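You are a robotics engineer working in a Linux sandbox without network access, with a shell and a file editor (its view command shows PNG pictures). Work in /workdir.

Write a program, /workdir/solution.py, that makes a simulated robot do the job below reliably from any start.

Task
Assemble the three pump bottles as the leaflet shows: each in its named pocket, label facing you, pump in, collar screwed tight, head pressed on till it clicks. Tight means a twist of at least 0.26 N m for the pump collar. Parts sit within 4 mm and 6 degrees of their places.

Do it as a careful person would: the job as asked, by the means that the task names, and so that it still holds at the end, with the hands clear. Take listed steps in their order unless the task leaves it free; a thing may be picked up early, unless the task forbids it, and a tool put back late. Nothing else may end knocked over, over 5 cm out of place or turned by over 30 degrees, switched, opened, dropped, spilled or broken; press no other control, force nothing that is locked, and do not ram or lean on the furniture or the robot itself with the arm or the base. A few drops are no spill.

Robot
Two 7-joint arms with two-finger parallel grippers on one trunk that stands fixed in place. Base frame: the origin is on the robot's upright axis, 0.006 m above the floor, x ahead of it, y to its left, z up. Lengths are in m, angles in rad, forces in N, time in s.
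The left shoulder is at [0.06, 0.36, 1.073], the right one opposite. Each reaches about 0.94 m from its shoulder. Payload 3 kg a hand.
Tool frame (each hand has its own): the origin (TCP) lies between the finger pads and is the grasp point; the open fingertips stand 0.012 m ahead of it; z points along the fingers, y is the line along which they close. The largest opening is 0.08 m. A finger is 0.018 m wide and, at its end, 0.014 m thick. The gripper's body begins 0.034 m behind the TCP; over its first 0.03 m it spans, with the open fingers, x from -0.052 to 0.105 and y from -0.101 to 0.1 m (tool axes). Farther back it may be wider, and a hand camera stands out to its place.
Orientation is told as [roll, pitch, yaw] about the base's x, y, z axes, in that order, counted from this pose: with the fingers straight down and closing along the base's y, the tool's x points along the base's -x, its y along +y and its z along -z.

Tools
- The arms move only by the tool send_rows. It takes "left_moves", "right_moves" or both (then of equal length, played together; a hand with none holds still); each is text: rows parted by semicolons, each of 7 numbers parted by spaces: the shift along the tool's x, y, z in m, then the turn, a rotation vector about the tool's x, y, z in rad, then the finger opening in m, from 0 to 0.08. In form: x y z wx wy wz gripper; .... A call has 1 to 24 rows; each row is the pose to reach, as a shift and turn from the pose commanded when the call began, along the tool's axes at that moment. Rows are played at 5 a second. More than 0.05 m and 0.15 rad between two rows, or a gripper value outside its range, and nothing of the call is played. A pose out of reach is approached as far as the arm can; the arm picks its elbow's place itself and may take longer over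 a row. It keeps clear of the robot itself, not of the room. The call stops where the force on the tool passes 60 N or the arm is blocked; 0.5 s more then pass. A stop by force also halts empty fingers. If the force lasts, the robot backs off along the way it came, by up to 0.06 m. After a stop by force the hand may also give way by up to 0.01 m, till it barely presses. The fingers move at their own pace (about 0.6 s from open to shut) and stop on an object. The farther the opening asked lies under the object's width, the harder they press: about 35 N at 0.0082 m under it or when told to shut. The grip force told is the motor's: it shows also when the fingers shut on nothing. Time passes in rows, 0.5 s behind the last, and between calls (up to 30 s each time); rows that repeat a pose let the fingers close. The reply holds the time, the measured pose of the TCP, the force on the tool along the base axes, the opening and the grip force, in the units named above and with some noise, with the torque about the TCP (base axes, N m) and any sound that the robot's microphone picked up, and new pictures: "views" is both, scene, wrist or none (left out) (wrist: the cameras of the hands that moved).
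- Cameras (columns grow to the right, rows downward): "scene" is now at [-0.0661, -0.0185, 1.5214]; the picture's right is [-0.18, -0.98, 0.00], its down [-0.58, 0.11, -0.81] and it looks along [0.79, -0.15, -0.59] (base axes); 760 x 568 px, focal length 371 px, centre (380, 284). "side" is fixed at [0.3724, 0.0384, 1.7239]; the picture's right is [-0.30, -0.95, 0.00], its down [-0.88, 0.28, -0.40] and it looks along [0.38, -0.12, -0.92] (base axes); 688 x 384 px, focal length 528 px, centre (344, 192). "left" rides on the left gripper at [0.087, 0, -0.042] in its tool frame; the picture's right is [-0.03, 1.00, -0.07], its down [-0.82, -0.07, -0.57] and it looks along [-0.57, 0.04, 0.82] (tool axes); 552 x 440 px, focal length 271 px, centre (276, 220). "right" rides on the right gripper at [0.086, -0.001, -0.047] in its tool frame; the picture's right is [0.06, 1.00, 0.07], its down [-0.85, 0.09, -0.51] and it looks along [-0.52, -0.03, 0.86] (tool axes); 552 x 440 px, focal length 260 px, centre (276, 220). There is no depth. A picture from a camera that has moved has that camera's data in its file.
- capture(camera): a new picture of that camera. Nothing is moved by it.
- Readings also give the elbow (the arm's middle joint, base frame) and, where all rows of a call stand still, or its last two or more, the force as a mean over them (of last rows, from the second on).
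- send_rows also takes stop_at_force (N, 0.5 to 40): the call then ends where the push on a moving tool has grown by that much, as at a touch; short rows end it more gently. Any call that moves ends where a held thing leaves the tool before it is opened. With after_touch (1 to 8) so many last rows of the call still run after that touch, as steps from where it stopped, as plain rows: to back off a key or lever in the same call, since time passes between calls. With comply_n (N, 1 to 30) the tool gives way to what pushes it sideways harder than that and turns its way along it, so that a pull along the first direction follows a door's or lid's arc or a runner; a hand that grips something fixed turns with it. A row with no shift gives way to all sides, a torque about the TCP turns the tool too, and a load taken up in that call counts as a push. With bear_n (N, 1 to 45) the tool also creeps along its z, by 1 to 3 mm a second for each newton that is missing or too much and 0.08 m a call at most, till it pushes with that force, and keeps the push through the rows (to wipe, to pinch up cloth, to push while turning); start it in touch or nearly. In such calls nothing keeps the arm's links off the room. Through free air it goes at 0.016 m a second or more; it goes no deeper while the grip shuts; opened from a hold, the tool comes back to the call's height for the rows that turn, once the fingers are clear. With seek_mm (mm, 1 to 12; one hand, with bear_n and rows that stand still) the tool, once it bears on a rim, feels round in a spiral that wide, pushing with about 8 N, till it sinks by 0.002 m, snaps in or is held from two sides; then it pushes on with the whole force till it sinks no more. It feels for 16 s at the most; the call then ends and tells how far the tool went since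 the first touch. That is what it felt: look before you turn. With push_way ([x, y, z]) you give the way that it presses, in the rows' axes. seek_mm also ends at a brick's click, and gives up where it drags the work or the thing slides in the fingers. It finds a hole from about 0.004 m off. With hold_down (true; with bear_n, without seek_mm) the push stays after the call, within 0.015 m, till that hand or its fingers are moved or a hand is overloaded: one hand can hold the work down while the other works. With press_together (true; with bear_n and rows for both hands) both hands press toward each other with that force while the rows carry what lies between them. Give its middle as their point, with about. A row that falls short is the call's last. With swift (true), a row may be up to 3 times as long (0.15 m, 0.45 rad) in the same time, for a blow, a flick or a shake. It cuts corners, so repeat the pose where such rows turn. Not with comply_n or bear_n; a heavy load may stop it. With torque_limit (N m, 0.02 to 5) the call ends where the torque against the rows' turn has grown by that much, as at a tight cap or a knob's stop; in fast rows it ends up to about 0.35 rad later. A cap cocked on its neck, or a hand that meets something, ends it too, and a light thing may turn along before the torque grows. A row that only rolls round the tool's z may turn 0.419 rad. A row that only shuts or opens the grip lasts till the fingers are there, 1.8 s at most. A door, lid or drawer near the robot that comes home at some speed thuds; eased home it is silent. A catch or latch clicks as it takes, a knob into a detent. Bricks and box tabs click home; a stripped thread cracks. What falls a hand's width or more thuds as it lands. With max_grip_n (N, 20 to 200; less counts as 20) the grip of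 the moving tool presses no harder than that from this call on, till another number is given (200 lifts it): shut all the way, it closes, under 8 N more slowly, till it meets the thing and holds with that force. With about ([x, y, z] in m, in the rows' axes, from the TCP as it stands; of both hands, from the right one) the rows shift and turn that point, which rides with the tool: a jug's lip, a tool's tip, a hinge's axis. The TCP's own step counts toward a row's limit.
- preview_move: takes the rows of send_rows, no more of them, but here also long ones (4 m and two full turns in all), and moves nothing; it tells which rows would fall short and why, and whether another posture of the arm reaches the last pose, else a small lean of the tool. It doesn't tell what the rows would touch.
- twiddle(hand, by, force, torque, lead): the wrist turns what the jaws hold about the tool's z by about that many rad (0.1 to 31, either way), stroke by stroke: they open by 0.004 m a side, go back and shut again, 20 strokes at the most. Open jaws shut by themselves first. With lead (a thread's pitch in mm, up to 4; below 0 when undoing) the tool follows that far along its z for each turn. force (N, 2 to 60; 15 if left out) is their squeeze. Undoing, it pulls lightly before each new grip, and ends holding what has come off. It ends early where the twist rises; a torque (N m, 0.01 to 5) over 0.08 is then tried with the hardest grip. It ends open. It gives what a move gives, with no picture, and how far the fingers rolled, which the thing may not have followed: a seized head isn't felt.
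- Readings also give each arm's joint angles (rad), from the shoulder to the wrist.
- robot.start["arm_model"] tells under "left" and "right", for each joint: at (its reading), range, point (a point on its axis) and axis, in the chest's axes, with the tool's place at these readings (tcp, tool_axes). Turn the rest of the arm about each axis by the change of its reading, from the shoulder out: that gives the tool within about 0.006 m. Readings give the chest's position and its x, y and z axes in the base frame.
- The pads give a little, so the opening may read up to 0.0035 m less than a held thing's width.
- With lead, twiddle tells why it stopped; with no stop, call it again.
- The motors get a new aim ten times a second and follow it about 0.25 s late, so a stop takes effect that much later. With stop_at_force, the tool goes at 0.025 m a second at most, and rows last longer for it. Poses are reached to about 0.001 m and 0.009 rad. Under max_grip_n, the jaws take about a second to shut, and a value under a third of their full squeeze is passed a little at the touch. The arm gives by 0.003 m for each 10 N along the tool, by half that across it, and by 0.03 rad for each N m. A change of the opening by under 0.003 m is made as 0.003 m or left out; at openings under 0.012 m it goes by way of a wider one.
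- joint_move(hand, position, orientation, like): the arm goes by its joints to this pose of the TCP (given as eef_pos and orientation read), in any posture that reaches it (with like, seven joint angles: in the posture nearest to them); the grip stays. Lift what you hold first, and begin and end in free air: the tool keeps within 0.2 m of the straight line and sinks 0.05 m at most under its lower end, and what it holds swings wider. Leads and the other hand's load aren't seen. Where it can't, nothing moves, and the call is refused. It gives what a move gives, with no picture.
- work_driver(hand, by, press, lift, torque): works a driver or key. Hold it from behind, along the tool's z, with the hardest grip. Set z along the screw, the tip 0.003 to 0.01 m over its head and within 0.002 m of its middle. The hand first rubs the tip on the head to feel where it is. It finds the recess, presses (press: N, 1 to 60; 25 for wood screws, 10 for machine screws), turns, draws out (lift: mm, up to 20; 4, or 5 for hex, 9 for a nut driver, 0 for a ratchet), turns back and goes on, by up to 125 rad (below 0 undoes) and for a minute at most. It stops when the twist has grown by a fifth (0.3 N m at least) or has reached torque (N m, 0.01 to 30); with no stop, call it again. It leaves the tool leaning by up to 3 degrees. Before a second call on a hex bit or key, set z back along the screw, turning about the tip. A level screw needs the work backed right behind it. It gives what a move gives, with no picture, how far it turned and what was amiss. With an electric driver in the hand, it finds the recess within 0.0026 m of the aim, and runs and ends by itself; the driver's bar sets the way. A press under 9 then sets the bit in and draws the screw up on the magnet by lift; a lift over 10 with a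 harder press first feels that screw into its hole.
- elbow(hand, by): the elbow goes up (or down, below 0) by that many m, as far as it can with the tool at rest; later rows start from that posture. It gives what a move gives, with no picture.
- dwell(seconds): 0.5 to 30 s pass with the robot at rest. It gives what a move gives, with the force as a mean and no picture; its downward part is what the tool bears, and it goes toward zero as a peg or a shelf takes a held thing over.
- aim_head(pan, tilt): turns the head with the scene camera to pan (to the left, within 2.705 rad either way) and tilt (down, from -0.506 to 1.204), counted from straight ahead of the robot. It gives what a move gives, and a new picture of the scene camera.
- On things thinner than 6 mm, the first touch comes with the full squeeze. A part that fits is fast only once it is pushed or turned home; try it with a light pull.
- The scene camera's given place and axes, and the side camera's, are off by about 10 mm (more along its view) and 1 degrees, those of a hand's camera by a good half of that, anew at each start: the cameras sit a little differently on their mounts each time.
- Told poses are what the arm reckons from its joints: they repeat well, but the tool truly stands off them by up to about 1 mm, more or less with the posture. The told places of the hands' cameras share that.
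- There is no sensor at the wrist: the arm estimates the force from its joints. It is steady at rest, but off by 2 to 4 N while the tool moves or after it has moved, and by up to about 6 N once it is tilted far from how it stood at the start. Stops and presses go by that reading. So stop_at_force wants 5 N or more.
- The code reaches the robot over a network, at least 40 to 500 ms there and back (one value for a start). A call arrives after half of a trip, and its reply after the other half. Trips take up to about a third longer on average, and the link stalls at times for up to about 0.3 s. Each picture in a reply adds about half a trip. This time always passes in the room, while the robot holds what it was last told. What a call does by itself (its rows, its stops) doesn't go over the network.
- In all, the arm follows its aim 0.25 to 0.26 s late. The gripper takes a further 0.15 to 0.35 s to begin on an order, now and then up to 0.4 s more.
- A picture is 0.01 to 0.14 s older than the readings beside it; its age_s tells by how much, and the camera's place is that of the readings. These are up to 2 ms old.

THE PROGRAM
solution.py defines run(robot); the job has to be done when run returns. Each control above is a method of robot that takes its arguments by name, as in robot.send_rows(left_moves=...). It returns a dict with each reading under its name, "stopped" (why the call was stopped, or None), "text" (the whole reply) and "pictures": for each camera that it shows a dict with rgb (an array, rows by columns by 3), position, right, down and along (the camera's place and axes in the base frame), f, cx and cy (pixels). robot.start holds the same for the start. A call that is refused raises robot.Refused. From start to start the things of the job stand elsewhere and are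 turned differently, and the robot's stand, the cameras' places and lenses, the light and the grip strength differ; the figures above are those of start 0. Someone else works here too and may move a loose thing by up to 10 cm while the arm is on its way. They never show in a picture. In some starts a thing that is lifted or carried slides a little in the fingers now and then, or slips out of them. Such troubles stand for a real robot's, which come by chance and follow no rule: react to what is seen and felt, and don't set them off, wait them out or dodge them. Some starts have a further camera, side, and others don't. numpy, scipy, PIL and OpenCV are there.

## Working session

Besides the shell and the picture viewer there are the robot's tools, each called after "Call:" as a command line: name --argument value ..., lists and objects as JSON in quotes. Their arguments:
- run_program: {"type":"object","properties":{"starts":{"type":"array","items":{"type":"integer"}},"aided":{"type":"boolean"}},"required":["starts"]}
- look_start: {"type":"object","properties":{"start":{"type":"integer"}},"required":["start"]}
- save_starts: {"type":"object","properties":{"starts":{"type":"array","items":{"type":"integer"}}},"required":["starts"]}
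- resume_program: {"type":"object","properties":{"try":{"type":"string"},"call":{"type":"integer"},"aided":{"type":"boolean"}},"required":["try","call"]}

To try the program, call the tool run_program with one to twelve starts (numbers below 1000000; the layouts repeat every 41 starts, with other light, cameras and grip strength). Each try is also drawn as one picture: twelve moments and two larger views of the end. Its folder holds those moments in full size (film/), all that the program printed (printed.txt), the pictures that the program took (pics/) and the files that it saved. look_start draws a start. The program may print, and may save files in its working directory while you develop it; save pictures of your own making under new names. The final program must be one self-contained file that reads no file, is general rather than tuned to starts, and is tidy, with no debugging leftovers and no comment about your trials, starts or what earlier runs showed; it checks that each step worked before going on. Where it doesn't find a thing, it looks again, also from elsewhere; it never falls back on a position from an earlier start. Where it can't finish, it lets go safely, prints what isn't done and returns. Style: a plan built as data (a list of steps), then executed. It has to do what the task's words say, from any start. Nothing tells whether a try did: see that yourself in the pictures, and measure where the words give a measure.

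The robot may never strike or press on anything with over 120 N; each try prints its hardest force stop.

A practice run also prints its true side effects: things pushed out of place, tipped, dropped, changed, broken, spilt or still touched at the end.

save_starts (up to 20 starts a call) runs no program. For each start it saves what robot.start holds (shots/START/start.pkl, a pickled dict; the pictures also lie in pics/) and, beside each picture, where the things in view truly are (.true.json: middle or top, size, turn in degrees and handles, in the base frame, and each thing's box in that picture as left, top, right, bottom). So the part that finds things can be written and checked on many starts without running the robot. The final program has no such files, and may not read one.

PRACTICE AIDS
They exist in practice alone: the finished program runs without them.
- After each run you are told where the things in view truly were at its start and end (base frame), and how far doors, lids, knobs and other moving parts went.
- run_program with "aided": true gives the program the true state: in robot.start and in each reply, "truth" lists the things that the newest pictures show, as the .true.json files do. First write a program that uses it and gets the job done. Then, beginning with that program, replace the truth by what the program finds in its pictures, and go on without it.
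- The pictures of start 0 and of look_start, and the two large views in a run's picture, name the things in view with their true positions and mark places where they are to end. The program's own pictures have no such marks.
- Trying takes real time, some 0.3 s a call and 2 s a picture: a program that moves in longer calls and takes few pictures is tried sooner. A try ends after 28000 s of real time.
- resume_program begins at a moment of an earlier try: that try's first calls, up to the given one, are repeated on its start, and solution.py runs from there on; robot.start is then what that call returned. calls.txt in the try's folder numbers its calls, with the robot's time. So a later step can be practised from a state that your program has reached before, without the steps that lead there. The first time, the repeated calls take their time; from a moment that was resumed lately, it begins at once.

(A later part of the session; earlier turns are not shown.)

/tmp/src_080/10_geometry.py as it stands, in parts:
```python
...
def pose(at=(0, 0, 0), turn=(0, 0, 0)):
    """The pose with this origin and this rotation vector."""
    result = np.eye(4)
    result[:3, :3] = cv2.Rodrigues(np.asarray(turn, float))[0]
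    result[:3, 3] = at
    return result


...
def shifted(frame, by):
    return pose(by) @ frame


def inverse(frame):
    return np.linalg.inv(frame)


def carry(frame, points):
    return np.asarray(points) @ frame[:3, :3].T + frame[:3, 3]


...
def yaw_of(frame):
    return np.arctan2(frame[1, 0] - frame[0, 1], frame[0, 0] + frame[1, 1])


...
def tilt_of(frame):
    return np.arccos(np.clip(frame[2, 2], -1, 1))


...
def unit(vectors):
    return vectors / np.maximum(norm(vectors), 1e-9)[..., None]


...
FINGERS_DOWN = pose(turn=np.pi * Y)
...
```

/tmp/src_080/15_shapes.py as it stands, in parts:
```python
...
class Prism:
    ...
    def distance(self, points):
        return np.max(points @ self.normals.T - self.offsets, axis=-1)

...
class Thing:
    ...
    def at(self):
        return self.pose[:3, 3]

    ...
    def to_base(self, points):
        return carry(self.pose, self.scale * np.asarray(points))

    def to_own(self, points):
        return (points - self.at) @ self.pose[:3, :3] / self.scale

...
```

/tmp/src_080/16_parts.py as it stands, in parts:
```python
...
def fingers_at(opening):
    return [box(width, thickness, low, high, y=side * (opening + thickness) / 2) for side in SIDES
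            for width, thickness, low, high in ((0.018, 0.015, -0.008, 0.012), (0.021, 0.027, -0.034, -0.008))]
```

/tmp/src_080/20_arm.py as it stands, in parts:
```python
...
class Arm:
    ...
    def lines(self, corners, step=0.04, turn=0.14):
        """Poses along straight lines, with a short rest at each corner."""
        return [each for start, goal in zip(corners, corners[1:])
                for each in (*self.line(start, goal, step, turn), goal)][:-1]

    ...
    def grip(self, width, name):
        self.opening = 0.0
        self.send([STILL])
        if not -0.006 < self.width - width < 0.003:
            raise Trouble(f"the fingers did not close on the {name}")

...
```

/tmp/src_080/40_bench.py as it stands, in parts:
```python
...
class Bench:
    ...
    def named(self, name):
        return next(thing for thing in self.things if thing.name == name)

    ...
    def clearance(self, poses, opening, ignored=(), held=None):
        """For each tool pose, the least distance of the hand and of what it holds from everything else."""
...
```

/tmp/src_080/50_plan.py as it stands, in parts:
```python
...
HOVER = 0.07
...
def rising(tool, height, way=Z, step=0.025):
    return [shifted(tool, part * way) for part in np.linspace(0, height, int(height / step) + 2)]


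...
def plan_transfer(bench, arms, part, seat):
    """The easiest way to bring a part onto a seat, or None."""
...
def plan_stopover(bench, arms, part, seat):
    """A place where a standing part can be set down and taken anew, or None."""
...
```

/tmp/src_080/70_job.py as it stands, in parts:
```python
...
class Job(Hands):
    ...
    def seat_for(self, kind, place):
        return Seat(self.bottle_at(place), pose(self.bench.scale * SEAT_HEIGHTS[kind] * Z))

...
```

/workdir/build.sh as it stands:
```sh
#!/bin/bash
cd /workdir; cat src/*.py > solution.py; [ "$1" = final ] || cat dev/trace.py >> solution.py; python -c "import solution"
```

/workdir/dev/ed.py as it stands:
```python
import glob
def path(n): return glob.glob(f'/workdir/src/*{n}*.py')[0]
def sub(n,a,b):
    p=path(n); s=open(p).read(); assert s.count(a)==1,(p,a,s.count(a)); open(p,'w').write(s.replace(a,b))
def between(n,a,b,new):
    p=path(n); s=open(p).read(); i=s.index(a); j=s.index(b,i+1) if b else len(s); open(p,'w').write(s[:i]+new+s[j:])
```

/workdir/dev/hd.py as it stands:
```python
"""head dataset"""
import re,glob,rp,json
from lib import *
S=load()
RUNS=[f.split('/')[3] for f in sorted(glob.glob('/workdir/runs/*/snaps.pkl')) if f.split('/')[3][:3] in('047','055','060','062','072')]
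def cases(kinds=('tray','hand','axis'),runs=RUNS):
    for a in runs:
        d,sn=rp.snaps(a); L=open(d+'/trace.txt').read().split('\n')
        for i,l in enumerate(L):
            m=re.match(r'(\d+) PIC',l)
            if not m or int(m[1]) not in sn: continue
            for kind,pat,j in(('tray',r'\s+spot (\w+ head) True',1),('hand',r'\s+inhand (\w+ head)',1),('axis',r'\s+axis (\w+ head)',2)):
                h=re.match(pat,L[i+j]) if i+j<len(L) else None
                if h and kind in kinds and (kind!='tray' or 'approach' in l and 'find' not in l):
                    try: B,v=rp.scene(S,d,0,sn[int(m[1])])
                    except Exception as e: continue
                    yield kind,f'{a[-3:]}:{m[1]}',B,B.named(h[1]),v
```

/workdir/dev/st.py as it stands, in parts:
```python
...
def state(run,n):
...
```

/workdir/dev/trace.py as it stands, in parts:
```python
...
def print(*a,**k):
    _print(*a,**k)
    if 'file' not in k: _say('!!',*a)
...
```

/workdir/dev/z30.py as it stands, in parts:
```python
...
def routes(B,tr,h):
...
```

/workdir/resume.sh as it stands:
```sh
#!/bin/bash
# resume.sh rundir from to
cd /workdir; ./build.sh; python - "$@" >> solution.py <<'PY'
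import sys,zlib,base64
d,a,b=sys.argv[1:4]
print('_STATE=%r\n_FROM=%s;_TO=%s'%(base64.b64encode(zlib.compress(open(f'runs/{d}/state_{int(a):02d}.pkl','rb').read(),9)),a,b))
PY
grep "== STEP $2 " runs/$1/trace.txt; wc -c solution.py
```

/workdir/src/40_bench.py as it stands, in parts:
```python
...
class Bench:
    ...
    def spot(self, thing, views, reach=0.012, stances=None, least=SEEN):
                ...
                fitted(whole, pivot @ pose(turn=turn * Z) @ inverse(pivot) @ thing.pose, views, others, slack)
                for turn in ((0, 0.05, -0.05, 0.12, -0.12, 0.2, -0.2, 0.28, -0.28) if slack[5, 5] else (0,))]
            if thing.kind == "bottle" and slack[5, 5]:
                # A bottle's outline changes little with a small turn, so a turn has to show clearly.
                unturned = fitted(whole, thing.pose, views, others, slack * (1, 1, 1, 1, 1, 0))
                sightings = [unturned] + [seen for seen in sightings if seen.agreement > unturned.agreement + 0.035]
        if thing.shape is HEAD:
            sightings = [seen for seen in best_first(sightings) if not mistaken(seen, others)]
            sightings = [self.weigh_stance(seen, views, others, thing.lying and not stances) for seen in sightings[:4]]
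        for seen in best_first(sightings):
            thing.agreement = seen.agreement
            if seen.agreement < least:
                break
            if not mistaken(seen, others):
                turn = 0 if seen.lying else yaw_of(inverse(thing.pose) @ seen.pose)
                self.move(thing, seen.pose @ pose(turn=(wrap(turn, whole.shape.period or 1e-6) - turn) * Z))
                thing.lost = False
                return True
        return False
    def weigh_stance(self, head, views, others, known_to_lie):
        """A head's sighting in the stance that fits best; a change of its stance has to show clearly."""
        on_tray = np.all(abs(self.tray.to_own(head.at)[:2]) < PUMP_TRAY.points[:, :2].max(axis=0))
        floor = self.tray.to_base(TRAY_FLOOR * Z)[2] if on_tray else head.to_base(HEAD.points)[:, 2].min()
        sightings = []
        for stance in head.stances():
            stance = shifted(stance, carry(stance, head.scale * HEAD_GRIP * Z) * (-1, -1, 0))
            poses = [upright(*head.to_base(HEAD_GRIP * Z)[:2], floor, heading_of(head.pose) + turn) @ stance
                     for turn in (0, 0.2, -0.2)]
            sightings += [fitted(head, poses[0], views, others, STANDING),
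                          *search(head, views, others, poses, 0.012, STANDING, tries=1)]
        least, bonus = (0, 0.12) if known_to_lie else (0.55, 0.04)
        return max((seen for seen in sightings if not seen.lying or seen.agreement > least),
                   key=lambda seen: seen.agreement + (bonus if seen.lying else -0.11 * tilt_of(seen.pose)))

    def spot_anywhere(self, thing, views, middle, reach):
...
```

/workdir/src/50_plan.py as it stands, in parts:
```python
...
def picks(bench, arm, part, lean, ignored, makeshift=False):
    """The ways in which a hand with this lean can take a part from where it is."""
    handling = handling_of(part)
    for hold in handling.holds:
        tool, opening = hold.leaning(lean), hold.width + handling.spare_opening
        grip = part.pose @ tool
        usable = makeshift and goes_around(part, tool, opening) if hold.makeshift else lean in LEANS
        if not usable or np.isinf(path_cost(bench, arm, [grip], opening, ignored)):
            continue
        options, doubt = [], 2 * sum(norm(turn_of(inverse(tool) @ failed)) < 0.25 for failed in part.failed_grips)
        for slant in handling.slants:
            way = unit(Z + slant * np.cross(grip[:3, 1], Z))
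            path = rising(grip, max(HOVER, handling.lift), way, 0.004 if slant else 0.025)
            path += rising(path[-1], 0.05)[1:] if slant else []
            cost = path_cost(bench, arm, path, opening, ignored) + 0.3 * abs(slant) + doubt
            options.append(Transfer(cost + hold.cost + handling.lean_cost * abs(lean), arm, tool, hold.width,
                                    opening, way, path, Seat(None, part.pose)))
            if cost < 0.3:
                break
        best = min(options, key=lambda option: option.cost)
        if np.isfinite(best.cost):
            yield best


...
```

View /workdir/runs/080_start373/film.png

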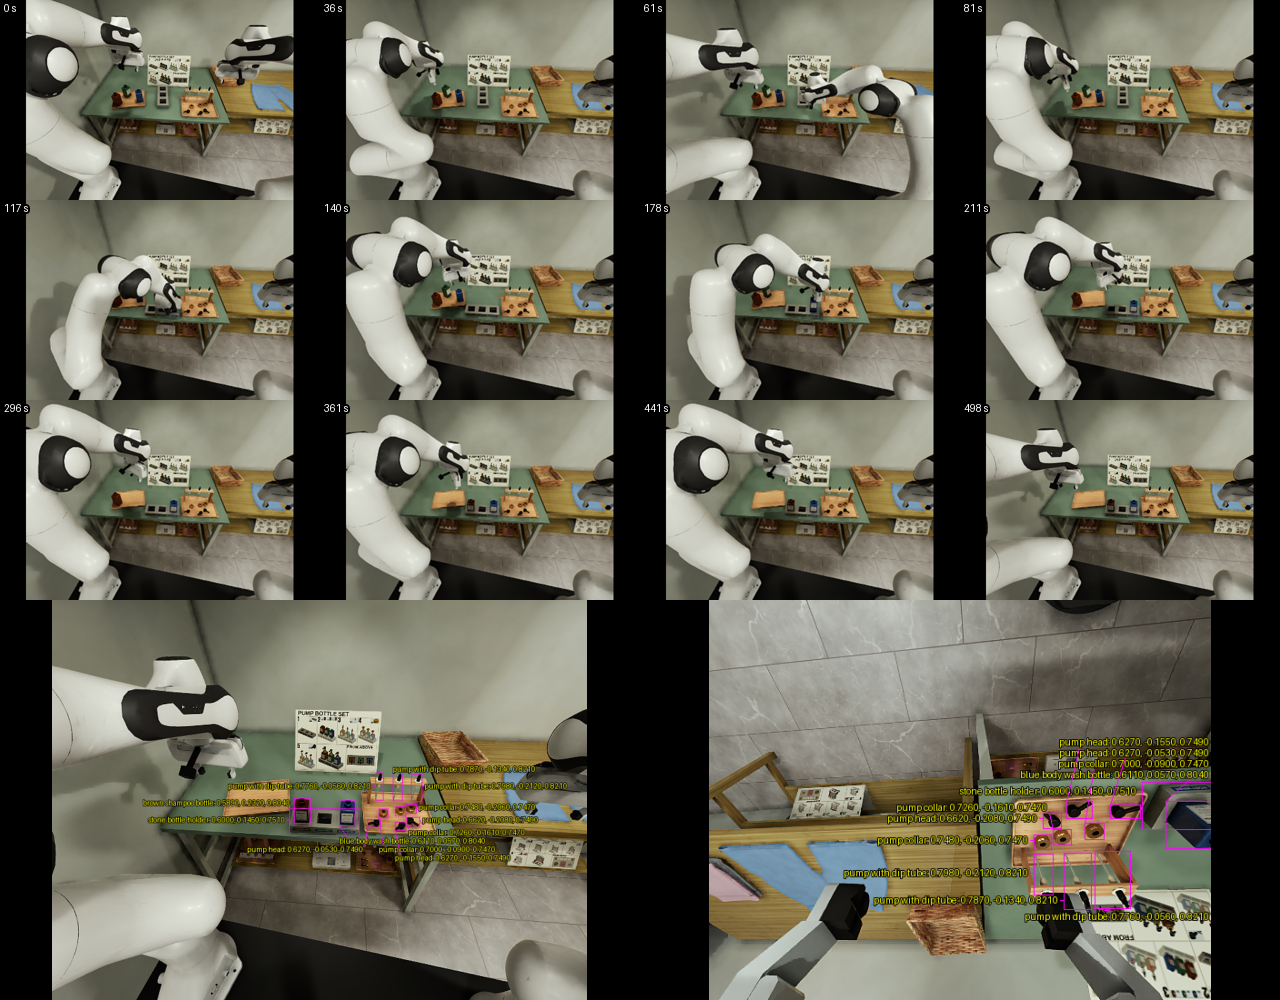

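```bash
cd /workdir && for s in 372 369; do echo "---- $s"; grep -n -B26 -A14 '!! Trying' runs/080_start$s/trace.txt | cut -c1-175; done
```

```text
---- 372
713-530 895.2 r put.let_go.move [0.6381, 0.1395, 0.914] [0.004, 0.003, 0.187] F [2.9, 1.9, -0.2] M -0.06 w 0.0485 0
714-531 PIC right put.let_go.picture
715-   spot holder True 0.63 moved [ 1.4 -0.2  0. ] 0.3 no truth 0.6s
716-   axis first head 0.52 [-0.1  0.3  0.6] 0.6 no truth
717-532 898.4 r put.let_go.move [0.6377, 0.1402, 0.967] [0.003, -0.005, 0.186] F [1.0, 1.9, -0.7] M -0.06 w 0.0485 0
718-== STEP 15 press the left head home after call 532
719-533 900.1 r press_head.travel.move [0.638, 0.1399, 0.9409] [0.0, -0.002, -0.061] F [1.6, 2.3, 0.3] M 0.11 w 0.0 37
720-534 901.2 r press_head.move [0.6379, 0.1404, 0.9234] [0.0, -0.002, -0.061] F [2.8, 1.6, 0.1] M 0.12 w 0.0 37
721-535 903.0 r press_head.feel [0.6386, 0.1405, 0.9119] [0.0, -0.002, -0.061] F [1.2, 1.9, 3.6] M -0.1 w 0.0 37 TOUCH
722-536 906.9 r press_head.shove.feel [0.6384, 0.1406, 0.9118] [0.007, -0.004, -0.063] F [2.5, 1.7, 2.2] M 0.0 w 0.0 37 TOUCH
723-537 908.3 r press_head.move [0.6372, 0.14, 0.94] [-0.01, 0.0, -0.063] F [2.2, 1.2, 1.4] M 0.02 w 0.0 37
724-538 PIC right press_head.picture
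725-   spot holder True 0.70 moved [-0.8  0.4  0. ] 0.1 no truth 0.5s
726-   axis first head 0.64 [0.  0.3 0.4] 0.5 no truth
727-== STEP 16 point the left spout to the front after call 538
728-== STEP 17 put the middle head on after call 538
729-   plan second head right cost 5.1 lean 0.4 at [0.    0.    0.024] way [-0.2 -0.5  0.9] 0.7s
730-   plan third head left cost 7.8 lean 0.1 at [0.    0.    0.024] way [0. 0. 1.] 0.5s
731-   plan second head right cost 5.1 lean 0.4 at [0.    0.    0.024] way [-0.2 -0.5  0.9] 0.7s
732-539 916.0 r approach.travel.move [0.6167, -0.2375, 0.8733] [-0.005, 0.389, -2.068] F [1.1, 1.9, 1.2] M -0.19 w 0.033 0
733-540 PIC right take.approach.picture
734-   spot second head True 0.85 moved [ 0. -0.  0.] -0.0 no truth 1.9s
735-541 919.9 r bring.take.move [0.6179, -0.237, 0.822] [0.004, 0.393, -2.075] F [0.9, 1.0, 1.0] M 0.12 w 0.033 0
736-542 923.7 r take.reach.feel [0.6341, -0.2049, 0.7613] [-0.004, 0.399, -2.077] F [1.5, 2.9, 0.7] M -0.01 w 0.033 0
737-543 925.0 r bring.take.grip [0.6342, -0.2052, 0.7615] [-0.004, 0.399, -2.077] F [1.9, 3.1, 0.9] M -0.01 w 0.0224 48
738-544 927.2 r bring.take.move [0.6179, -0.238, 0.8221] [-0.004, 0.399, -2.079] F [0.5, 2.7, 1.5] M -0.3 w 0.0224 48
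739:!! Trying to put the middle head on: there is no clear way for the right hand.
740-545 931.3 r back_off.feel [0.6178, -0.2382, 0.8918] [-0.004, 0.399, -2.077] F [1.9, 2.6, 0.9] M -0.1 w 0.0224 48
741-546 936.2 r present.travel.move [0.6316, 0.0602, 0.919] [0.0, 0.4, -0.564] F [1.3, 3.2, 1.1] M 0.22 w 0.0224 48
742-547 PIC right put.present.picture
743-   inhand second head 0.41 [0. 0. 0.] [-0. -0. -0.] no truth 0.4s
744-   spot holder True 0.64 moved [0.7 0.2 0. ] -0.1 no truth 0.6s
745-   spot green bottle True 0.54 moved [ 0.7 -1.1  0. ] 0.0 no truth 0.1s
746-548 938.6 r present.settle.move [0.6333, 0.0595, 0.919] [0.0, 0.398, -0.564] F [0.5, 1.6, 1.1] M 0.03 w 0.0224 48
747-549 940.0 r touch.hop.move [0.6361, 0.0626, 0.9171] [0.0, 0.398, -0.566] F [-0.7, 2.4, 0.0] M -0.05 w 0.0224 48
748-550 942.1 r push_onto_stem.touch.feel [0.6356, 0.0626, 0.9111] [0.0, 0.398, -0.566] F [0.4, 0.8, 1.3] M 0.09 w 0.0224 47 TOUCH
749-551 943.5 r touch.hop.move [0.6334, 0.0592, 0.9141] [-0.007, 0.392, -0.567] F [0.8, 2.8, -0.5] M 0.11 w 0.0224 48
750-552 945.4 r push_onto_stem.touch.feel [0.634, 0.0594, 0.91] [-0.007, 0.392, -0.567] F [1.3, 2.5, 1.1] M 0.04 w 0.0224 48 TOUCH
751-553 948.8 r push_onto_stem.shove.feel [0.6343, 0.0597, 0.9079] [-0.009, 0.392, -0.567] F [0.2, 1.4, -0.3] M -0.06 w 0.0224 48 TOUCH
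752-554 PIC right push_onto_stem.pulls_along.picture
753-   spot holder True 0.67 moved [0.4 0.3 0. ] 0.0 no truth 0.6s
---- 369
538-399 PIC right tighten.holder_drag.picture
539-   spot holder True 0.62 moved [0.2 0.1 0. ] 0.1 no truth 0.4s
540-400 681.7 r screw_collar.tighten [0.6027, -0.028, 0.8543] [0.005, -0.001, 2.368] F [-8.2, -6.7, 40.5] M 0.47 w 0.0322 54
541-401 682.6 r screw_collar.tighten [0.6026, -0.028, 0.8543] [0.005, -0.002, 2.335] F [-8.0, -7.0, 41.0] M 0.52 w 0.0322 54
542-402 683.6 r screw_collar.tighten [0.6026, -0.0281, 0.8543] [0.005, -0.002, 2.3] F [-9.9, -6.7, 37.9] M 0.6 w 0.0322 54
543-403 PIC right tighten.holder_drag.picture
544-   spot holder True 0.61 moved [0.2 0.  0. ] -0.2 no truth 0.4s
545-404 686.2 r screw_collar.tighten [0.602, -0.0284, 0.8546] [0.002, 0.002, 2.295] F [1.8, 0.6, 2.6] M 0.03 w 0.0322 54
546-405 PIC right tighten.holder_drag.picture
547-   spot holder True 0.63 moved [-0.2 -0.2  0. ] -0.0 no truth 0.4s
548-406 688.4 r screw_collar.release [0.6011, -0.0282, 0.8539] [0.002, 0.002, 2.295] F [-1.2, -0.2, -0.2] M -0.05 w 0.0582 0
549-407 689.8 r screw_collar.roll_to [0.6014, -0.0283, 0.8553] [0.005, -0.002, 2.74] F [-1.2, 0.7, -0.6] M -0.09 w 0.0582 0
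550-408 690.7 r screw_collar.let_go.release [0.6014, -0.0284, 0.8551] [0.005, -0.002, 2.738] F [-1.3, 0.7, -0.7] M -0.09 w 0.0582 0
551-409 691.8 r screw_collar.let_go.move [0.6014, -0.0288, 0.8726] [0.005, -0.002, 2.738] F [-0.1, 0.1, -0.8] M 0.01 w 0.0582 0
552-410 PIC right screw_collar.let_go.picture
553-   spot holder True 0.72 moved [-0.   0.2  0. ] 0.2 no truth 0.5s
554-   axis first collar 0.60 [-0.1  0.   0.6] -0.0 no truth
555-411 694.4 r screw_collar.let_go.move [0.6008, -0.0286, 0.9256] [0.005, -0.002, 2.738] F [-1.1, 0.8, -0.5] M 0.01 w 0.0582 0
556-412 698.1 r screw_collar.back_off.feel [0.6009, -0.0291, 0.9952] [0.005, -0.002, 2.738] F [-1.5, -0.9, -1.5] M 0.05 w 0.0582 0
557-== STEP 12 lay the right collar on after call 412
558-   plan third collar right cost 4.6 lean 0.4 at [0.     0.     0.0237] way [0. 0. 1.] 1.5s
559-   plan third collar right cost 4.6 lean 0.4 at [0.     0.     0.0237] way [0. 0. 1.] 1.5s
560-413 704.1 r approach.travel.move [0.6358, -0.2151, 0.8325] [0.0, 0.398, 1.932] F [-0.7, 0.1, 0.6] M -0.01 w 0.0423 0
561-414 PIC right take.approach.picture
562-   spot third collar True 0.70 moved [-0.  0.  0.] 0.0 no truth 0.0s
563-   plan third collar None 1.0s
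564:!! Trying to lay the right collar on: no hand can bring the third collar to its place.
565-415 709.4 r back_off.feel [0.6355, -0.2149, 0.9022] [0.002, 0.398, 1.932] F [-1.6, 0.0, 0.6] M 0.13 w 0.0423 0
566-   plan third collar None 1.0s
567-   plan third collar right cost 1.3 lean 0.2 at [0.    0.    0.017] way [0. 0. 1.] 2.8s
568-   plan third pump right cost 0.4 lean 0.0 at [0.     0.     0.0175] way [0. 0. 1.] 0.2s
569-416 716.5 r approach.travel.move [0.6014, -0.1055, 0.9801] [0.001, -0.002, 0.509] F [-1.2, 0.0, -1.1] M -0.13 w 0.0322 0
570-417 PIC right take.approach.picture
571-   spot third pump True 0.82 moved [-0.5 -1.   0. ] 0.0 no truth 0.0s
572-418 718.3 r rake.take.move [0.6017, -0.1061, 0.9377] [0.002, -0.002, 0.513] F [-1.6, 0.0, 0.5] M -0.01 w 0.0322 0
573-419 721.9 r take.reach.feel [0.6012, -0.1071, 0.8684] [0.002, 0.0, 0.522] F [-1.5, -0.3, 1.1] M -0.02 w 0.0322 0
574-420 723.2 r rake.take.grip [0.6012, -0.1072, 0.8682] [0.002, 0.0, 0.522] F [-2.1, -0.3, 1.3] M -0.02 w 0.0115 54
575-421 726.1 r rake.take.move [0.6017, -0.1065, 0.9808] [-0.005, 0.003, 0.513] F [-1.7, -0.1, -0.7] M 0.03 w 0.0115 54
576-422 730.5 r rake.travel.move [0.5758, -0.2107, 0.8858] [0.0, -0.447, -0.459] F [-1.0, -0.6, 2.0] M 0.12 w 0.0115 54
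577-423 731.7 r mount.rake.move [0.5862, -0.1893, 0.8693] [0.003, -0.454, -0.47] F [-1.0, 0.2, 0.3] M -0.05 w 0.0115 54
578-424 PIC right mount.rake.picture
```

```bash
cd /workdir && grep -n "label\|!!\|spot blue\|STEP [0-3] " runs/080_start375/trace.txt | head -40 | cut -c1-150; grep -n "== STEP" runs/080_start375/trace.txt | awk '{print $3, $NF}' | tr '\n' ';'
```

```text
1:== STEP 0 look over the table after call 0
35:   label brown bottle [ 1.2  0.  -0.3 -0.8]
36:   label green bottle [ 0.  -0.5 -0.3 -0. ]
41:   label green bottle [ 0.  -0.5 -0.8 -0. ]
44:   label green bottle [ 0.  -0.5 -0.8 -0.4]
47:   label green bottle [ 0.  -0.5 -0.8 -0.6]
48:   label blue bottle [ 0.   0.  -0.3 -0.8]
51:   label blue bottle [ 0.   0.  -0.8 -0.8]
52:   label blue bottle [ 0.   0.  -0.8 -0.8]
55:   label blue bottle [ 0.   0.  -0.8 -1.1]
56:== STEP 1 set the holder with its name plates to the front after call 43
77:== STEP 2 stand the right bottle in its pocket after call 57
81:   spot blue bottle True 0.79 moved [0.4 0.  0. ] 0.0 no truth 0.2s
102:   label blue bottle [-0.6  0.   0.   0. ]
107:   label blue bottle [-0.6  1.3  0.   0. ]
108:!! Trying to stand the right bottle in its pocket: the label does not face the front.
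115:   spot blue bottle True 0.78 moved [-0.2 -0.4  0. ] 0.0 no truth 0.2s
135:   label blue bottle [1.3 0.  0.  0. ]
136:== STEP 3 stand the middle bottle in its pocket after call 97
161:   label green bottle [1.3 0.  0.  0. ]
186:   label brown bottle [1.3 0.  0.  0. ]
255:   spot blue bottle True 0.56 moved [ 0.2 -0.6  0. ] 0.0 no truth 0.0s
669:   spot blue bottle True 0.59 moved [-0.1  0.3  0. ] 0.0 no truth 0.0s
691:   spot blue bottle True 0.71 moved [0.3 0.4 0. ] 0.0 no truth 0.1s
704:   spot blue bottle True 0.77 moved [-0.1 -0.3  0. ] 0.0 no truth 0.0s
984:   spot blue bottle True 0.70 moved [-0.8 -0.5  0. ] 0.0 no truth 0.1s
1035:!! The three bottles are assembled.
1036:!! clock 1152.3 calls 751 cpu 171
0 0;1 43;2 57;3 97;4 114;5 130;6 146;7 163;8 179;9 195;10 326;11 343;12 475;13 512;14 655;15 674;16 682;17 690;18 711;19 717;20 717;21 738;22 744;23 744;
```

```bash
cd /workdir && ./resume.sh 076_start355 20 24
```

```text
== STEP 20 put the right head on after call 492
137848 solution.py
```

Call:
resume_program --try "076_start355" --call 492

```text
start 355: the program ran to its end; ended at 1228 s after 52 calls; force stops 1, the hardest at 60 N; side effects: none; picture: runs/081_start355/film.png
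truly, at the start (base frame, m): stone bottle holder middle [0.758, 0.249, 0.748], turned 157.0 degrees; brown shampoo bottle middle [0.754, 0.548, 0.79], turned -31.0 degrees; pump with dip tube middle [0.761, -0.009, 0.809], turned 82.0 degrees; green conditioner bottle middle [0.649, 0.607, 0.79], turned 97.0 degrees; pump with dip tube middle [0.773, -0.078, 0.809], turned 144.0 degrees; blue body wash bottle middle [0.635, 0.461, 0.79], turned 97.0 degrees; pump with dip tube middle [0.785, -0.147, 0.809], turned -22.0 degrees; pump collar middle [0.713, -0.012, 0.743], turned -73.0 degrees; pump head middle [0.615, -0.044, 0.746], turned 25.0 degrees; pump collar middle [0.708, -0.074, 0.743], turned -36.0 degrees; pump head middle [0.645, -0.121, 0.746], turned -144.0 degrees; pump collar middle [0.733, -0.146, 0.743], turned 141.0 degrees; pump head middle [0.664, -0.168, 0.746], turned -47.0 degrees; pump tray middle [0.713, -0.088, 0.787], turned -80.0 degrees; bottle tray middle [0.709, 0.537, 0.739], turned -95.0 degrees
truly, at the end (base frame, m): stone bottle holder middle [0.623, 0.167, 0.748], turned -84.0 degrees; brown shampoo bottle middle [0.614, 0.244, 0.794], turned -84.0 degrees; pump with dip tube middle [0.614, 0.244, 0.815], turned 104.0 degrees; green conditioner bottle middle [0.623, 0.167, 0.794], turned -84.0 degrees; pump with dip tube middle [0.623, 0.167, 0.815], turned 169.0 degrees; blue body wash bottle middle [0.632, 0.088, 0.794], turned -84.0 degrees; pump with dip tube middle [0.632, 0.088, 0.815], turned -3.0 degrees; pump collar middle [0.632, 0.088, 0.845], turned -42.0 degrees; pump head middle [0.611, 0.165, 0.884], turned -82.0 degrees; pump collar middle [0.614, 0.244, 0.845], turned 3.0 degrees; pump head middle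 [0.62, 0.087, 0.884], turned -85.0 degrees; pump collar middle [0.623, 0.167, 0.845], turned -127.0 degrees; pump head middle [0.603, 0.243, 0.884], turned -83.0 degrees; pump tray middle [0.711, -0.091, 0.787], turned -79.0 degrees
Trying to put the right head on: the left hand did not get to its place (it fell short).
Trying to put the right head on: the left hand did not get to its place (it fell short).
clock 1227.1 calls 52 cpu 166
```

```bash
cd /workdir && cut -c1-230 runs/081_start355/trace.txt | head -64
```

```text
== STEP 20 put the right head on after call 0
   plan first head None 0.3s
   plan first head None 0.3s
   plan first head None 1.0s
   plan first head None 1.0s
   plan first head None 1.0s
   plan first head None 1.1s
   plan first head None 1.1s
   plan first head None 1.0s
   plan first head None 1.0s
   plan first head None 1.1s
   plan first head None 1.0s
   plan first head None 1.0s
   plan first head None 1.0s
   plan first head None 1.0s
   plan first head None 1.0s
   plan first head None 1.1s
   plan first head None 1.0s
   plan first head None 0.9s
   plan first head None 1.1s
   plan first head None 1.0s
   plan first head None 1.0s
   plan first head None 1.0s
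   plan first head left cost 4.1 lean 0.7 at [-0.     -0.0121  0.0175] way [0. 0. 1.] 1.1s
   plan first head left cost 1.6 lean 0.2 at [0.     0.     0.0177] way [-0.2 -0.5  0.9] 1.3s
   plan first head left cost 4.1 lean 0.7 at [-0.     -0.0121  0.0175] way [0. 0. 1.] 1.1s
   plan first head right cost 2.6 lean 0.2 at [0.     0.     0.0177] way [-0.2 -0.5  0.9] 1.1s
   plan first head left cost 4.1 lean 0.7 at [-0.     -0.0121  0.0175] way [0. 0. 1.] 1.1s
   plan first head right cost 2.2 lean 0.1 at [0.     0.     0.0177] way [0. 0. 1.] 0.8s
   plan first head left cost 6.9 lean 0.7 at [-0.     -0.0121  0.0175] way [0. 0. 1.] 1.1s
   plan first head left cost 1.5 lean 0.2 at [0.     0.     0.0177] way [-0.2 -0.5  0.9] 1.4s
   plan first head None 1.0s
   plan first head None 1.0s
   plan first head None 1.0s
   plan first head None 1.1s
   plan first head None 1.0s
   plan first head None 1.0s
   plan first head None 1.1s
   plan first head None 1.0s
   plan first head None 1.0s
   plan first head None 1.1s
   plan first head None 1.1s
   plan first head None 1.0s
   plan first head None 1.0s
   plan first head left cost 4.9 lean 0.7 at [-0.     -0.0121  0.0175] way [0. 0. 1.] 1.1s
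   plan first head left cost 2.3 lean 0.3 at [0.     0.     0.0177] way [0. 0. 1.] 1.5s
   plan first head left cost 4.1 lean 0.7 at [-0.     -0.0121  0.0175] way [0. 0. 1.] 1.0s
1 1048.9 r travel.park.move [0.5625, -0.4203, 1.1023] [-0.003, -0.005, 0.009] F [-0.4, 1.1, -2.6] M -0.06 w 0.0 32
2 1050.8 r travel.park.fold [0.4201, -0.4201, 1.1] [0.0, 0.002, 0.003] F [0.2, -0.6, -1.9] M 0.06 w 0.0 32
3 1057.0 l approach.travel.move [0.7383, -0.0992, 0.8685] [0.0, 0.7, -2.873] F [-1.4, 0.8, 0.4] M 0.12 w 0.0554 0
4 1058.4 l approach.travel.move [0.7389, -0.1001, 0.8463] [0.061, 0.724, -2.838] F [-12.7, 12.9, 34.1] M -0.03 w 0.0539 0
!! Trying to put the right head on: the left hand did not get to its place (it fell short).
5 1062.2 l back_off.feel [0.7409, -0.1016, 0.8928] [-0.002, 0.698, -2.875] F [-0.8, -0.1, -3.6] M -0.04 w 0.0554 0
   plan first head None 0.3s
   plan first head None 0.3s
   plan first head None 1.1s
   plan first head None 1.0s
   plan first head None 1.0s
   plan first head None 1.0s
   plan first head None 1.0s
   plan first head None 1.0s
   plan first head None 1.1s
   plan first head None 1.0s
   plan first head None 1.0s
```

```bash
cd /workdir && grep -v "plan first head None" runs/081_start355/trace.txt | cut -c1-230 | sed -n 17,75p; ls runs/081_start355/film
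```

```text
!! Trying to put the right head on: the left hand did not get to its place (it fell short).
5 1062.2 l back_off.feel [0.7409, -0.1016, 0.8928] [-0.002, 0.698, -2.875] F [-0.8, -0.1, -3.6] M -0.04 w 0.0554 0
   plan first head left cost 6.1 lean 0.7 at [-0.     -0.0121  0.0175] way [0. 0. 1.] 1.1s
   plan first head left cost 1.6 lean 0.2 at [0.     0.     0.0177] way [-0.2 -0.5  0.9] 1.3s
   plan first head left cost 6.1 lean 0.7 at [-0.     -0.0121  0.0175] way [0. 0. 1.] 1.0s
   plan first head right cost 2.6 lean 0.2 at [0.     0.     0.0177] way [-0.2 -0.5  0.9] 1.1s
   plan first head left cost 6.1 lean 0.7 at [-0.     -0.0121  0.0175] way [0. 0. 1.] 1.1s
   plan first head right cost 2.2 lean 0.1 at [0.     0.     0.0177] way [0. 0. 1.] 0.8s
   plan first head left cost 8.9 lean 0.7 at [-0.     -0.0121  0.0175] way [0. 0. 1.] 1.1s
   plan first head left cost 1.5 lean 0.2 at [0.     0.     0.0177] way [-0.2 -0.5  0.9] 1.6s
   plan first head left cost 6.9 lean 0.7 at [-0.     -0.0121  0.0175] way [0. 0. 1.] 1.0s
   plan first head left cost 2.3 lean 0.3 at [0.     0.     0.0177] way [0. 0. 1.] 1.4s
   plan first head left cost 6.1 lean 0.7 at [-0.     -0.0121  0.0175] way [0. 0. 1.] 1.0s
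6 1094.2 l approach.travel.move [0.7391, -0.1003, 0.8457] [0.059, 0.723, -2.838] F [-11.2, 9.9, 33.8] M 0.15 w 0.0542 0
!! Trying to put the right head on: the left hand did not get to its place (it fell short).
7 1097.7 l back_off.feel [0.7401, -0.1021, 0.8937] [0.0, 0.7, -2.874] F [-0.5, -1.9, -4.1] M 0.25 w 0.0554 0
   plan first head right cost 7.6 lean 0.7 at [-0.     -0.0121  0.0175] way [-0.5  0.   0.9] 1.0s
   plan first head left cost 1.6 lean 0.2 at [0.     0.     0.0177] way [-0.2 -0.5  0.9] 1.3s
   plan first head right cost 7.7 lean 0.7 at [-0.     -0.0121  0.0175] way [-0.5  0.   0.9] 1.0s
   plan first head right cost 2.6 lean 0.2 at [0.     0.     0.0177] way [-0.2 -0.5  0.9] 1.1s
   plan first head left cost 7.5 lean 0.7 at [-0.     -0.0121  0.0175] way [-0.5  0.   0.9] 1.1s
   plan first head right cost 2.2 lean 0.1 at [0.     0.     0.0177] way [0. 0. 1.] 0.9s
   plan first head left cost 10.9 lean 0.7 at [-0.     -0.0121  0.0175] way [0. 0. 1.] 1.1s
   plan first head left cost 1.5 lean 0.2 at [0.     0.     0.0177] way [-0.2 -0.5  0.9] 1.5s
   plan first head left cost 7.3 lean 0.7 at [-0.     -0.0121  0.0175] way [-0.5  0.   0.9] 1.0s
   plan first head left cost 2.3 lean 0.3 at [0.     0.     0.0177] way [0. 0. 1.] 1.4s
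   plan first head left cost 7.3 lean 0.7 at [-0.     -0.0121  0.0175] way [-0.5  0.   0.9] 1.0s
8 1129.4 l approach.travel.move [0.702, -0.0956, 0.8637] [0.004, 0.701, 3.048] F [1.1, -1.5, -3.0] M 0.19 w 0.0554 0
9 PIC left take.approach.picture
   spot first head True 0.83 moved [ 0. -0.  0.] 0.0 no truth 2.0s
10 1133.4 l bring.take.move [0.7015, -0.0993, 0.814] [0.004, 0.7, 3.049] F [-0.9, 0.2, -0.9] M 0.21 w 0.0554 0
11 1137.3 l take.reach.feel [0.7379, -0.1022, 0.7536] [0.004, 0.7, 3.049] F [-0.7, 0.6, -1.7] M 0.23 w 0.0554 0
12 1139.2 l bring.take.grip [0.7377, -0.1023, 0.7535] [0.004, 0.7, 3.049] F [-0.8, 0.4, -1.7] M 0.23 w 0.0455 45
13 1141.2 l bring.take.move [0.7014, -0.0989, 0.8128] [0.002, 0.698, 3.047] F [0.0, 0.3, -3.2] M 0.15 w 0.0452 45
14 1147.3 l present.travel.move [0.7413, 0.0262, 0.9055] [-0.225, -0.387, -0.616] F [-0.9, -1.2, -2.3] M 0.02 w 0.0452 45
15 1152.9 l present.travel.move [0.7717, 0.1205, 0.7665] [0.002, 0.698, 1.279] F [0.7, 2.0, -1.8] M -0.05 w 0.0452 45
16 1154.1 l present.travel.keep_elbow_up [0.7717, 0.1205, 0.7667] [0.002, 0.698, 1.281] F [0.7, 2.1, -1.6] M -0.09 w 0.0452 45 left hand out of reach, approached as far as the arm can: row 1
17 1156.2 l put.lower.feel [0.7724, 0.1205, 0.7489] [0.002, 0.698, 1.281] F [0.3, 1.8, -0.5] M 0.18 w 0.0452 44 TOUCH
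18 1157.7 l put.let_go.release [0.7724, 0.1205, 0.7489] [0.002, 0.698, 1.281] F [0.1, 1.9, -0.6] M 0.17 w 0.0713 0
19 1158.9 l put.let_go.move [0.7726, 0.1207, 0.7666] [0.002, 0.696, 1.281] F [0.9, 0.7, -2.2] M -0.15 w 0.0713 0
20 PIC left put.let_go.picture
   spot first head True 0.50 moved [-0.6  0.3  0.5] 0.0 no truth 2.0s
21 1162.8 l put.let_go.move [0.7721, 0.1204, 0.8187] [0.002, 0.696, 1.281] F [1.0, 0.6, -2.7] M 0.01 w 0.0713 0
   plan first head left cost 2.2 lean 0.3 at [0.     0.     0.0177] way [0. 0. 1.] 1.5s
22 1169.5 l approach.travel.move [0.7625, 0.1202, 0.8195] [-0.227, -0.296, -1.62] F [0.1, 1.3, -1.1] M 0.06 w 0.0322 0
23 1171.7 l approach.travel.move [0.7592, 0.1201, 0.8198] [0.002, -0.302, -2.582] F [0.3, 0.5, -0.1] M 0.06 w 0.0322 0
24 PIC left take.approach.picture
   spot first head True 0.48 moved [2.8 1.2 0.5] 0.6 no truth 2.1s
25 1175.4 l bring.take.move [0.7622, 0.1212, 0.8195] [0.002, -0.302, -2.567] F [-0.3, -0.3, 0.5] M 0.06 w 0.0322 0
26 1179.2 l take.reach.feel [0.7625, 0.1215, 0.7503] [0.0, -0.302, -2.567] F [-0.3, 0.8, 0.6] M 0.24 w 0.0322 0
27 1180.6 l bring.take.grip [0.7626, 0.1216, 0.7504] [0.002, -0.302, -2.567] F [-0.4, 0.7, 0.5] M 0.22 w 0.022 45
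28 1182.6 l bring.take.move [0.7616, 0.1211, 0.8195] [0.0, -0.302, -2.567] F [-1.1, 0.5, -0.9] M -0.02 w 0.022 45
29 1188.7 l present.travel.move [0.6531, 0.0942, 0.9198] [0.108, -0.173, 0.063] F [-0.3, 1.0, -0.4] M -0.08 w 0.022 45
30 1190.7 l present.travel.move [0.6322, 0.0894, 0.9086] [0.007, -0.3, 0.604] F [-0.8, 0.7, -1.1] M 0.3 w 0.022 45
31 PIC left put.present.picture
   inhand first head 0.66 [0.3 0.7 0.9] [-0.  0. -0.] no truth 0.4s
   spot holder True 0.73 moved [-1.6 -0.8  0. ] 0.0 no truth 0.6s
   spot blue bottle True 0.80 moved [-0.2  0.1  0. ] 0.0 no truth 0.1s
32 1193.3 l present.settle.move [0.6305, 0.0882, 0.9096] [-0.004, -0.305, 0.607] F [0.2, 1.1, -1.8] M -0.06 w 0.022 45
00_0s.png
01_53s.png
02_99s.png
03_134s.png
04_187s.png
05_288s.png
06_401s.png
07_552s.png
08_760s.png
09_889s.png
10_1049s.png
11_1228s.png
```

View /workdir/runs/081_start355/film.png

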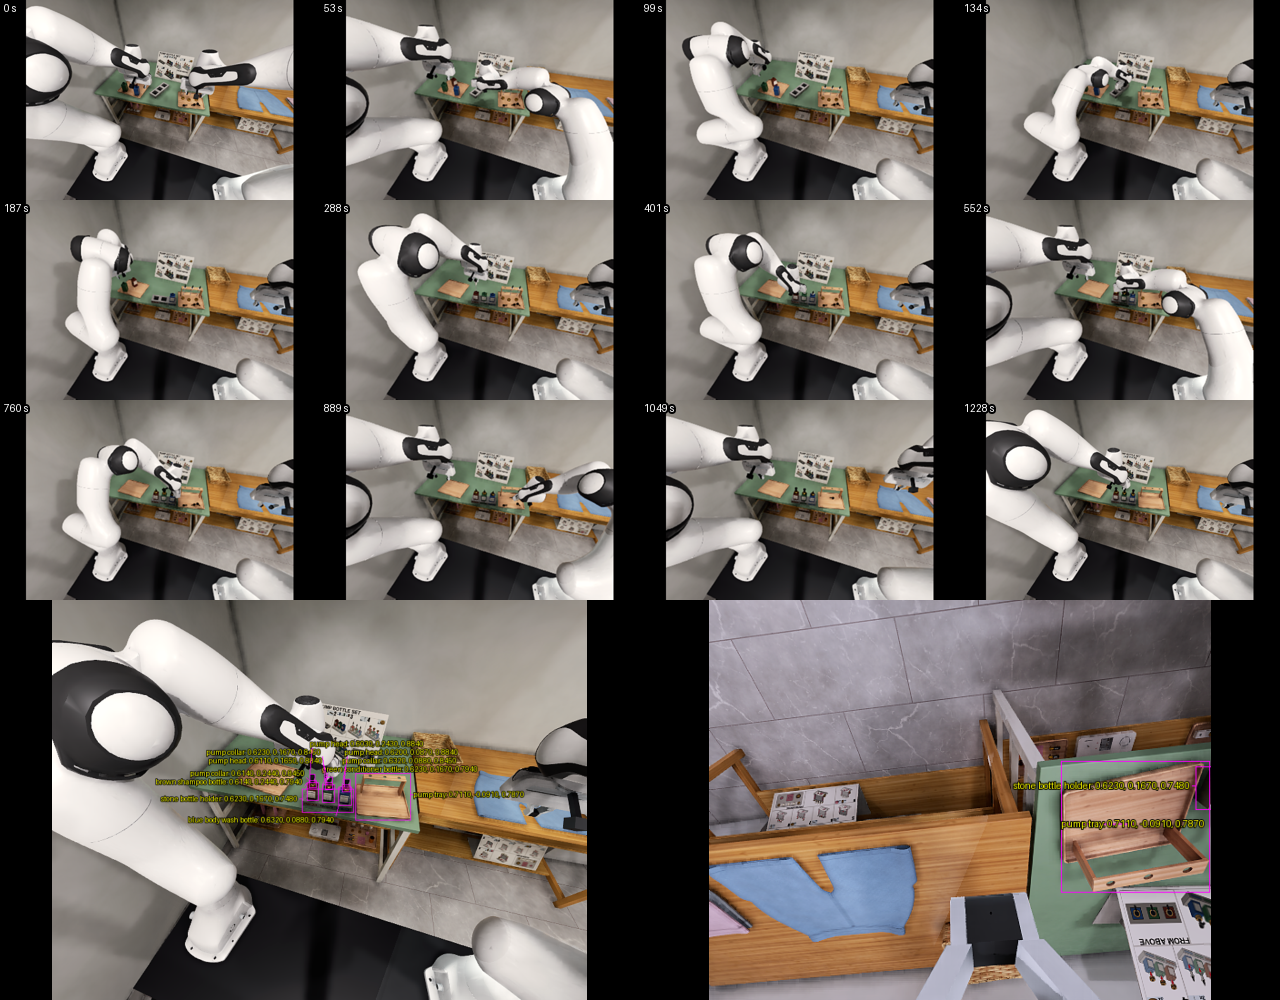

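```bash
cd /workdir/dev && grep -c "passed 60\|60 N" ../runs/081_start355/trace.txt ../runs/076_start355/trace.txt; cat > z33.py <<'E'
from z30 import *
J=state('076_start355',20); B=J.bench; h=B.named('first head'); seat=J.seat_for('head',1)
t=time.time(); stop=S.plan_stopover(B,J.arms,h,seat); tr=S.plan_transfer(B,J.arms,h,stop)
fine=tr.arm.lines([tr.path[0],S.shifted(tr.path[0],.07*tr.way),S.shifted(tr.path[0],.07*tr.way+.08*S.Z)],.002)
print(tr.arm.side,round(tr.cost,1),tr.way.round(2),'finest gap %.4f'%B.clearance(fine,tr.opening,(h,)).min(),routes(B,tr,h),'%.0fs'%(time.time()-t))
E
python z33.py
python - <<'E'
from ed import *
sub('50','''        for slant in handling.slants:
            way = unit(Z + slant * np.cross(grip[:3, 1], Z))
            path = rising(grip, max(HOVER, handling.lift), way, 0.004 if slant else 0.025)
            path += rising(path[-1], 0.05)[1:] if slant else []
''','''        # Fingers that lean far can get under the thin top of the rack, so their way is checked closely.
        leans_far = tilt_of(grip @ FINGERS_DOWN) > 0.45
        for slant in handling.slants:
            way = unit(Z + slant * np.cross(grip[:3, 1], Z))
            path = rising(grip, max(HOVER, handling.lift), way, 0.004 if slant or leans_far else 0.025)
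            path += rising(path[-1], 0.05, Z, 0.005 if leans_far else 0.025)[1:] if slant or leans_far else []
''')
sub('40','''thing.lying and not stances) for seen in sightings[:4]]
''','''thing.lying and not stances) for seen in sightings[:4]]
            sightings = [seen for seen in sightings if stances or seen.lying == thing.lying or seen.agreement > 0.55]
''')
sub('40','''        least, bonus = (0, 0.12) if known_to_lie else (0.55, 0.04)
        return max((seen for seen in sightings if not seen.lying or seen.agreement > least),
                   key=lambda seen: seen.agreement + (bonus if seen.lying else -0.11 * tilt_of(seen.pose)))
''','''        bonus = 0.12 if known_to_lie else 0.04
        return max(sightings, key=lambda seen: seen.agreement + (bonus if seen.lying else -0.11 * tilt_of(seen.pose)))
''')
E
python z33.py; cd ..; python dev/lint.py; ./resume.sh 073_start329 17 24
```

```text
../runs/081_start355/trace.txt:1
../runs/076_start355/trace.txt:0
left 4.1 [0. 0. 1.] finest gap 0.0025 +++ 49s
left 4.3 [-0.5  -0.14  0.86] finest gap 0.0048 +++ 57s
lines 2136 long []
unused ['run']
[1510]
== STEP 17 put the middle head on after call 394
139481 solution.py
```

```bash
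cd /workdir/dev && python - <<'E'
from st import *
J=state('076_start355',20); B=J.bench
print(B.tray.at.round(4),np.degrees(S.yaw_of(B.tray.pose)).round(1),B.scale,B.table)
tool=S.pose((0.7389,-0.1001,0.8463),S.Rotation.from_euler('xyz',(0,0.7,-2.873)).as_rotvec())@S.FINGERS_DOWN
P=B.tray.to_base(B.tray.shape.points); own=S.carry(S.inverse(tool),P)
for i,p in enumerate((*S.HAND_BODY,*S.fingers_at(0.055))):
    d=p.distance(own); print(i,d.min().round(4),B.tray.to_own(P[d.argmin()]).round(3),own[d.argmin()].round(3))
E
grep -n -B4 -A3 "60 N" ../runs/081_start355/trace.txt | cut -c1-220
```

```text
[ 0.7152 -0.0884  0.7314] -79.2 0.9331952448113067 0.7313999999999999
0 0.0453 [0.11  0.045 0.12 ] [0.009 0.088 0.011]
1 0.0713 [0.11  0.045 0.12 ] [0.009 0.088 0.011]
2 0.0551 [0.092 0.045 0.12 ] [0.01  0.071 0.012]
3 0.0636 [-0.024  0.045  0.12 ] [ 0.016 -0.036  0.018]
4 0.0813 [0.11  0.045 0.12 ] [0.009 0.088 0.011]
5 0.1113 [0.11  0.045 0.12 ] [0.009 0.088 0.011]
6 0.1032 [ 0.026 -0.11   0.016] [-0.159 -0.001 -0.003]
7 0.1684 [ 0.135 -0.115  0.016] [-0.169  0.099 -0.012]
8 0.0065 [-0.008  0.045  0.12 ] [ 0.016 -0.022  0.017]
9 0.024 [0.01  0.045 0.12 ] [ 0.014 -0.005  0.016]
10 0.0025 [0.063 0.045 0.12 ] [0.012 0.044 0.014]
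11 0.02 [0.094 0.045 0.12 ] [0.01  0.073 0.012]
182-34 1196.7 l push_onto_stem.touch.feel [0.6278, 0.0919, 0.902] [0.005, -0.302, 0.604] F [-0.7, 1.4, 1.5] M 0.09 w 0.022 45 TOUCH
183-35 1198.2 l touch.hop.move [0.63, 0.0873, 0.9047] [0.005, -0.302, 0.604] F [-0.3, 2.4, -0.4] M -0.09 w 0.022 45
184-36 1200.0 l push_onto_stem.touch.feel [0.6301, 0.0875, 0.9012] [0.005, -0.302, 0.604] F [-0.7, 1.6, 1.5] M 0.06 w 0.022 44 TOUCH
185-37 1202.0 l put.push_onto_stem.feel [0.6302, 0.0867, 0.9009] [0.0, -0.306, 0.611] F [-1.8, 1.0, 1.5] M 0.05 w 0.022 46 TOUCH
186:38 1205.3 l push_onto_stem.shove.feel [0.6291, 0.0864, 0.8937] [-0.01, -0.312, 0.613] F [-0.2, 0.4, 1.4] M 0.15 w 0.022 45 heard: snap stopped in row 13 (left hand): the force on the tool passed its limit at 60 N (th
187-39 1206.7 l put.let_go.release [0.6301, 0.0866, 0.8932] [-0.008, -0.312, 0.613] F [0.1, 0.2, 0.1] M 0.15 w 0.0481 0
188-40 1207.8 l put.let_go.move [0.6295, 0.0868, 0.9111] [-0.01, -0.312, 0.614] F [-0.7, 0.5, -2.4] M -0.01 w 0.0481 0
189-41 PIC left put.let_go.picture
```

Call:
resume_program --try "070_start329" --call 426

```text
start 329: the program ran to its end; ended at 2630 s after 467 calls; force stops 0; side effects: none; picture: runs/082_start329/film.png
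truly, at the start (base frame, m): stone bottle holder middle [0.823, 0.039, 0.75], turned -158.0 degrees; brown shampoo bottle middle [0.75, 0.302, 0.793], turned 54.0 degrees; pump with dip tube middle [0.781, -0.196, 0.813], turned -52.0 degrees; green conditioner bottle middle [0.73, 0.439, 0.793], turned -168.0 degrees; pump with dip tube middle [0.785, -0.267, 0.813], turned -177.0 degrees; blue body wash bottle middle [0.832, 0.433, 0.793], turned 129.0 degrees; pump with dip tube middle [0.789, -0.338, 0.813], turned -153.0 degrees; pump collar middle [0.729, -0.21, 0.746], turned 161.0 degrees; pump head middle [0.629, -0.204, 0.748], turned -89.0 degrees; pump collar middle [0.705, -0.267, 0.746], turned 128.0 degrees; pump head middle [0.643, -0.29, 0.748], turned -10.0 degrees; pump collar middle [0.719, -0.335, 0.746], turned -145.0 degrees; pump head middle [0.67, -0.359, 0.748], turned -72.0 degrees; pump tray middle [0.724, -0.271, 0.79], turned -87.0 degrees
truly, at the end (base frame, m): stone bottle holder middle [0.657, 0.037, 0.75], turned -93.0 degrees; brown shampoo bottle middle [0.661, 0.116, 0.797], turned -93.0 degrees; pump with dip tube middle [0.656, 0.037, 0.818], turned -34.0 degrees; green conditioner bottle middle [0.657, 0.037, 0.797], turned -95.0 degrees; pump with dip tube middle [0.661, 0.115, 0.818], turned -134.0 degrees; blue body wash bottle middle [0.652, -0.043, 0.797], turned -93.0 degrees; pump with dip tube middle [0.652, -0.043, 0.818], turned -125.0 degrees; pump collar middle [0.652, -0.043, 0.849], turned -96.0 degrees; pump head middle [0.649, 0.116, 0.888], turned -93.0 degrees; pump collar middle [0.661, 0.116, 0.849], turned -113.0 degrees; pump head middle [0.644, 0.038, 0.888], turned -95.0 degrees; pump collar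 middle [0.657, 0.037, 0.849], turned -26.0 degrees; pump head middle [0.656, -0.21, 0.747], turned -139.0 degrees; pump tray middle [0.725, -0.27, 0.79], turned -87.0 degrees
Trying to put the middle head on: the fingers met something on their way to the second head.
Trying to put the right head on: no hand can bring the second head to its place.
Trying to put the right head on: no hand can bring the second head to its place.
Trying to put the right head on: no hand can bring the second head to its place.
Trying to put the right head on: no hand can bring the second head to its place.
Trying to put the right head on: no hand can bring the second head to its place.
clock 2630.3 calls 467 cpu 2405
```

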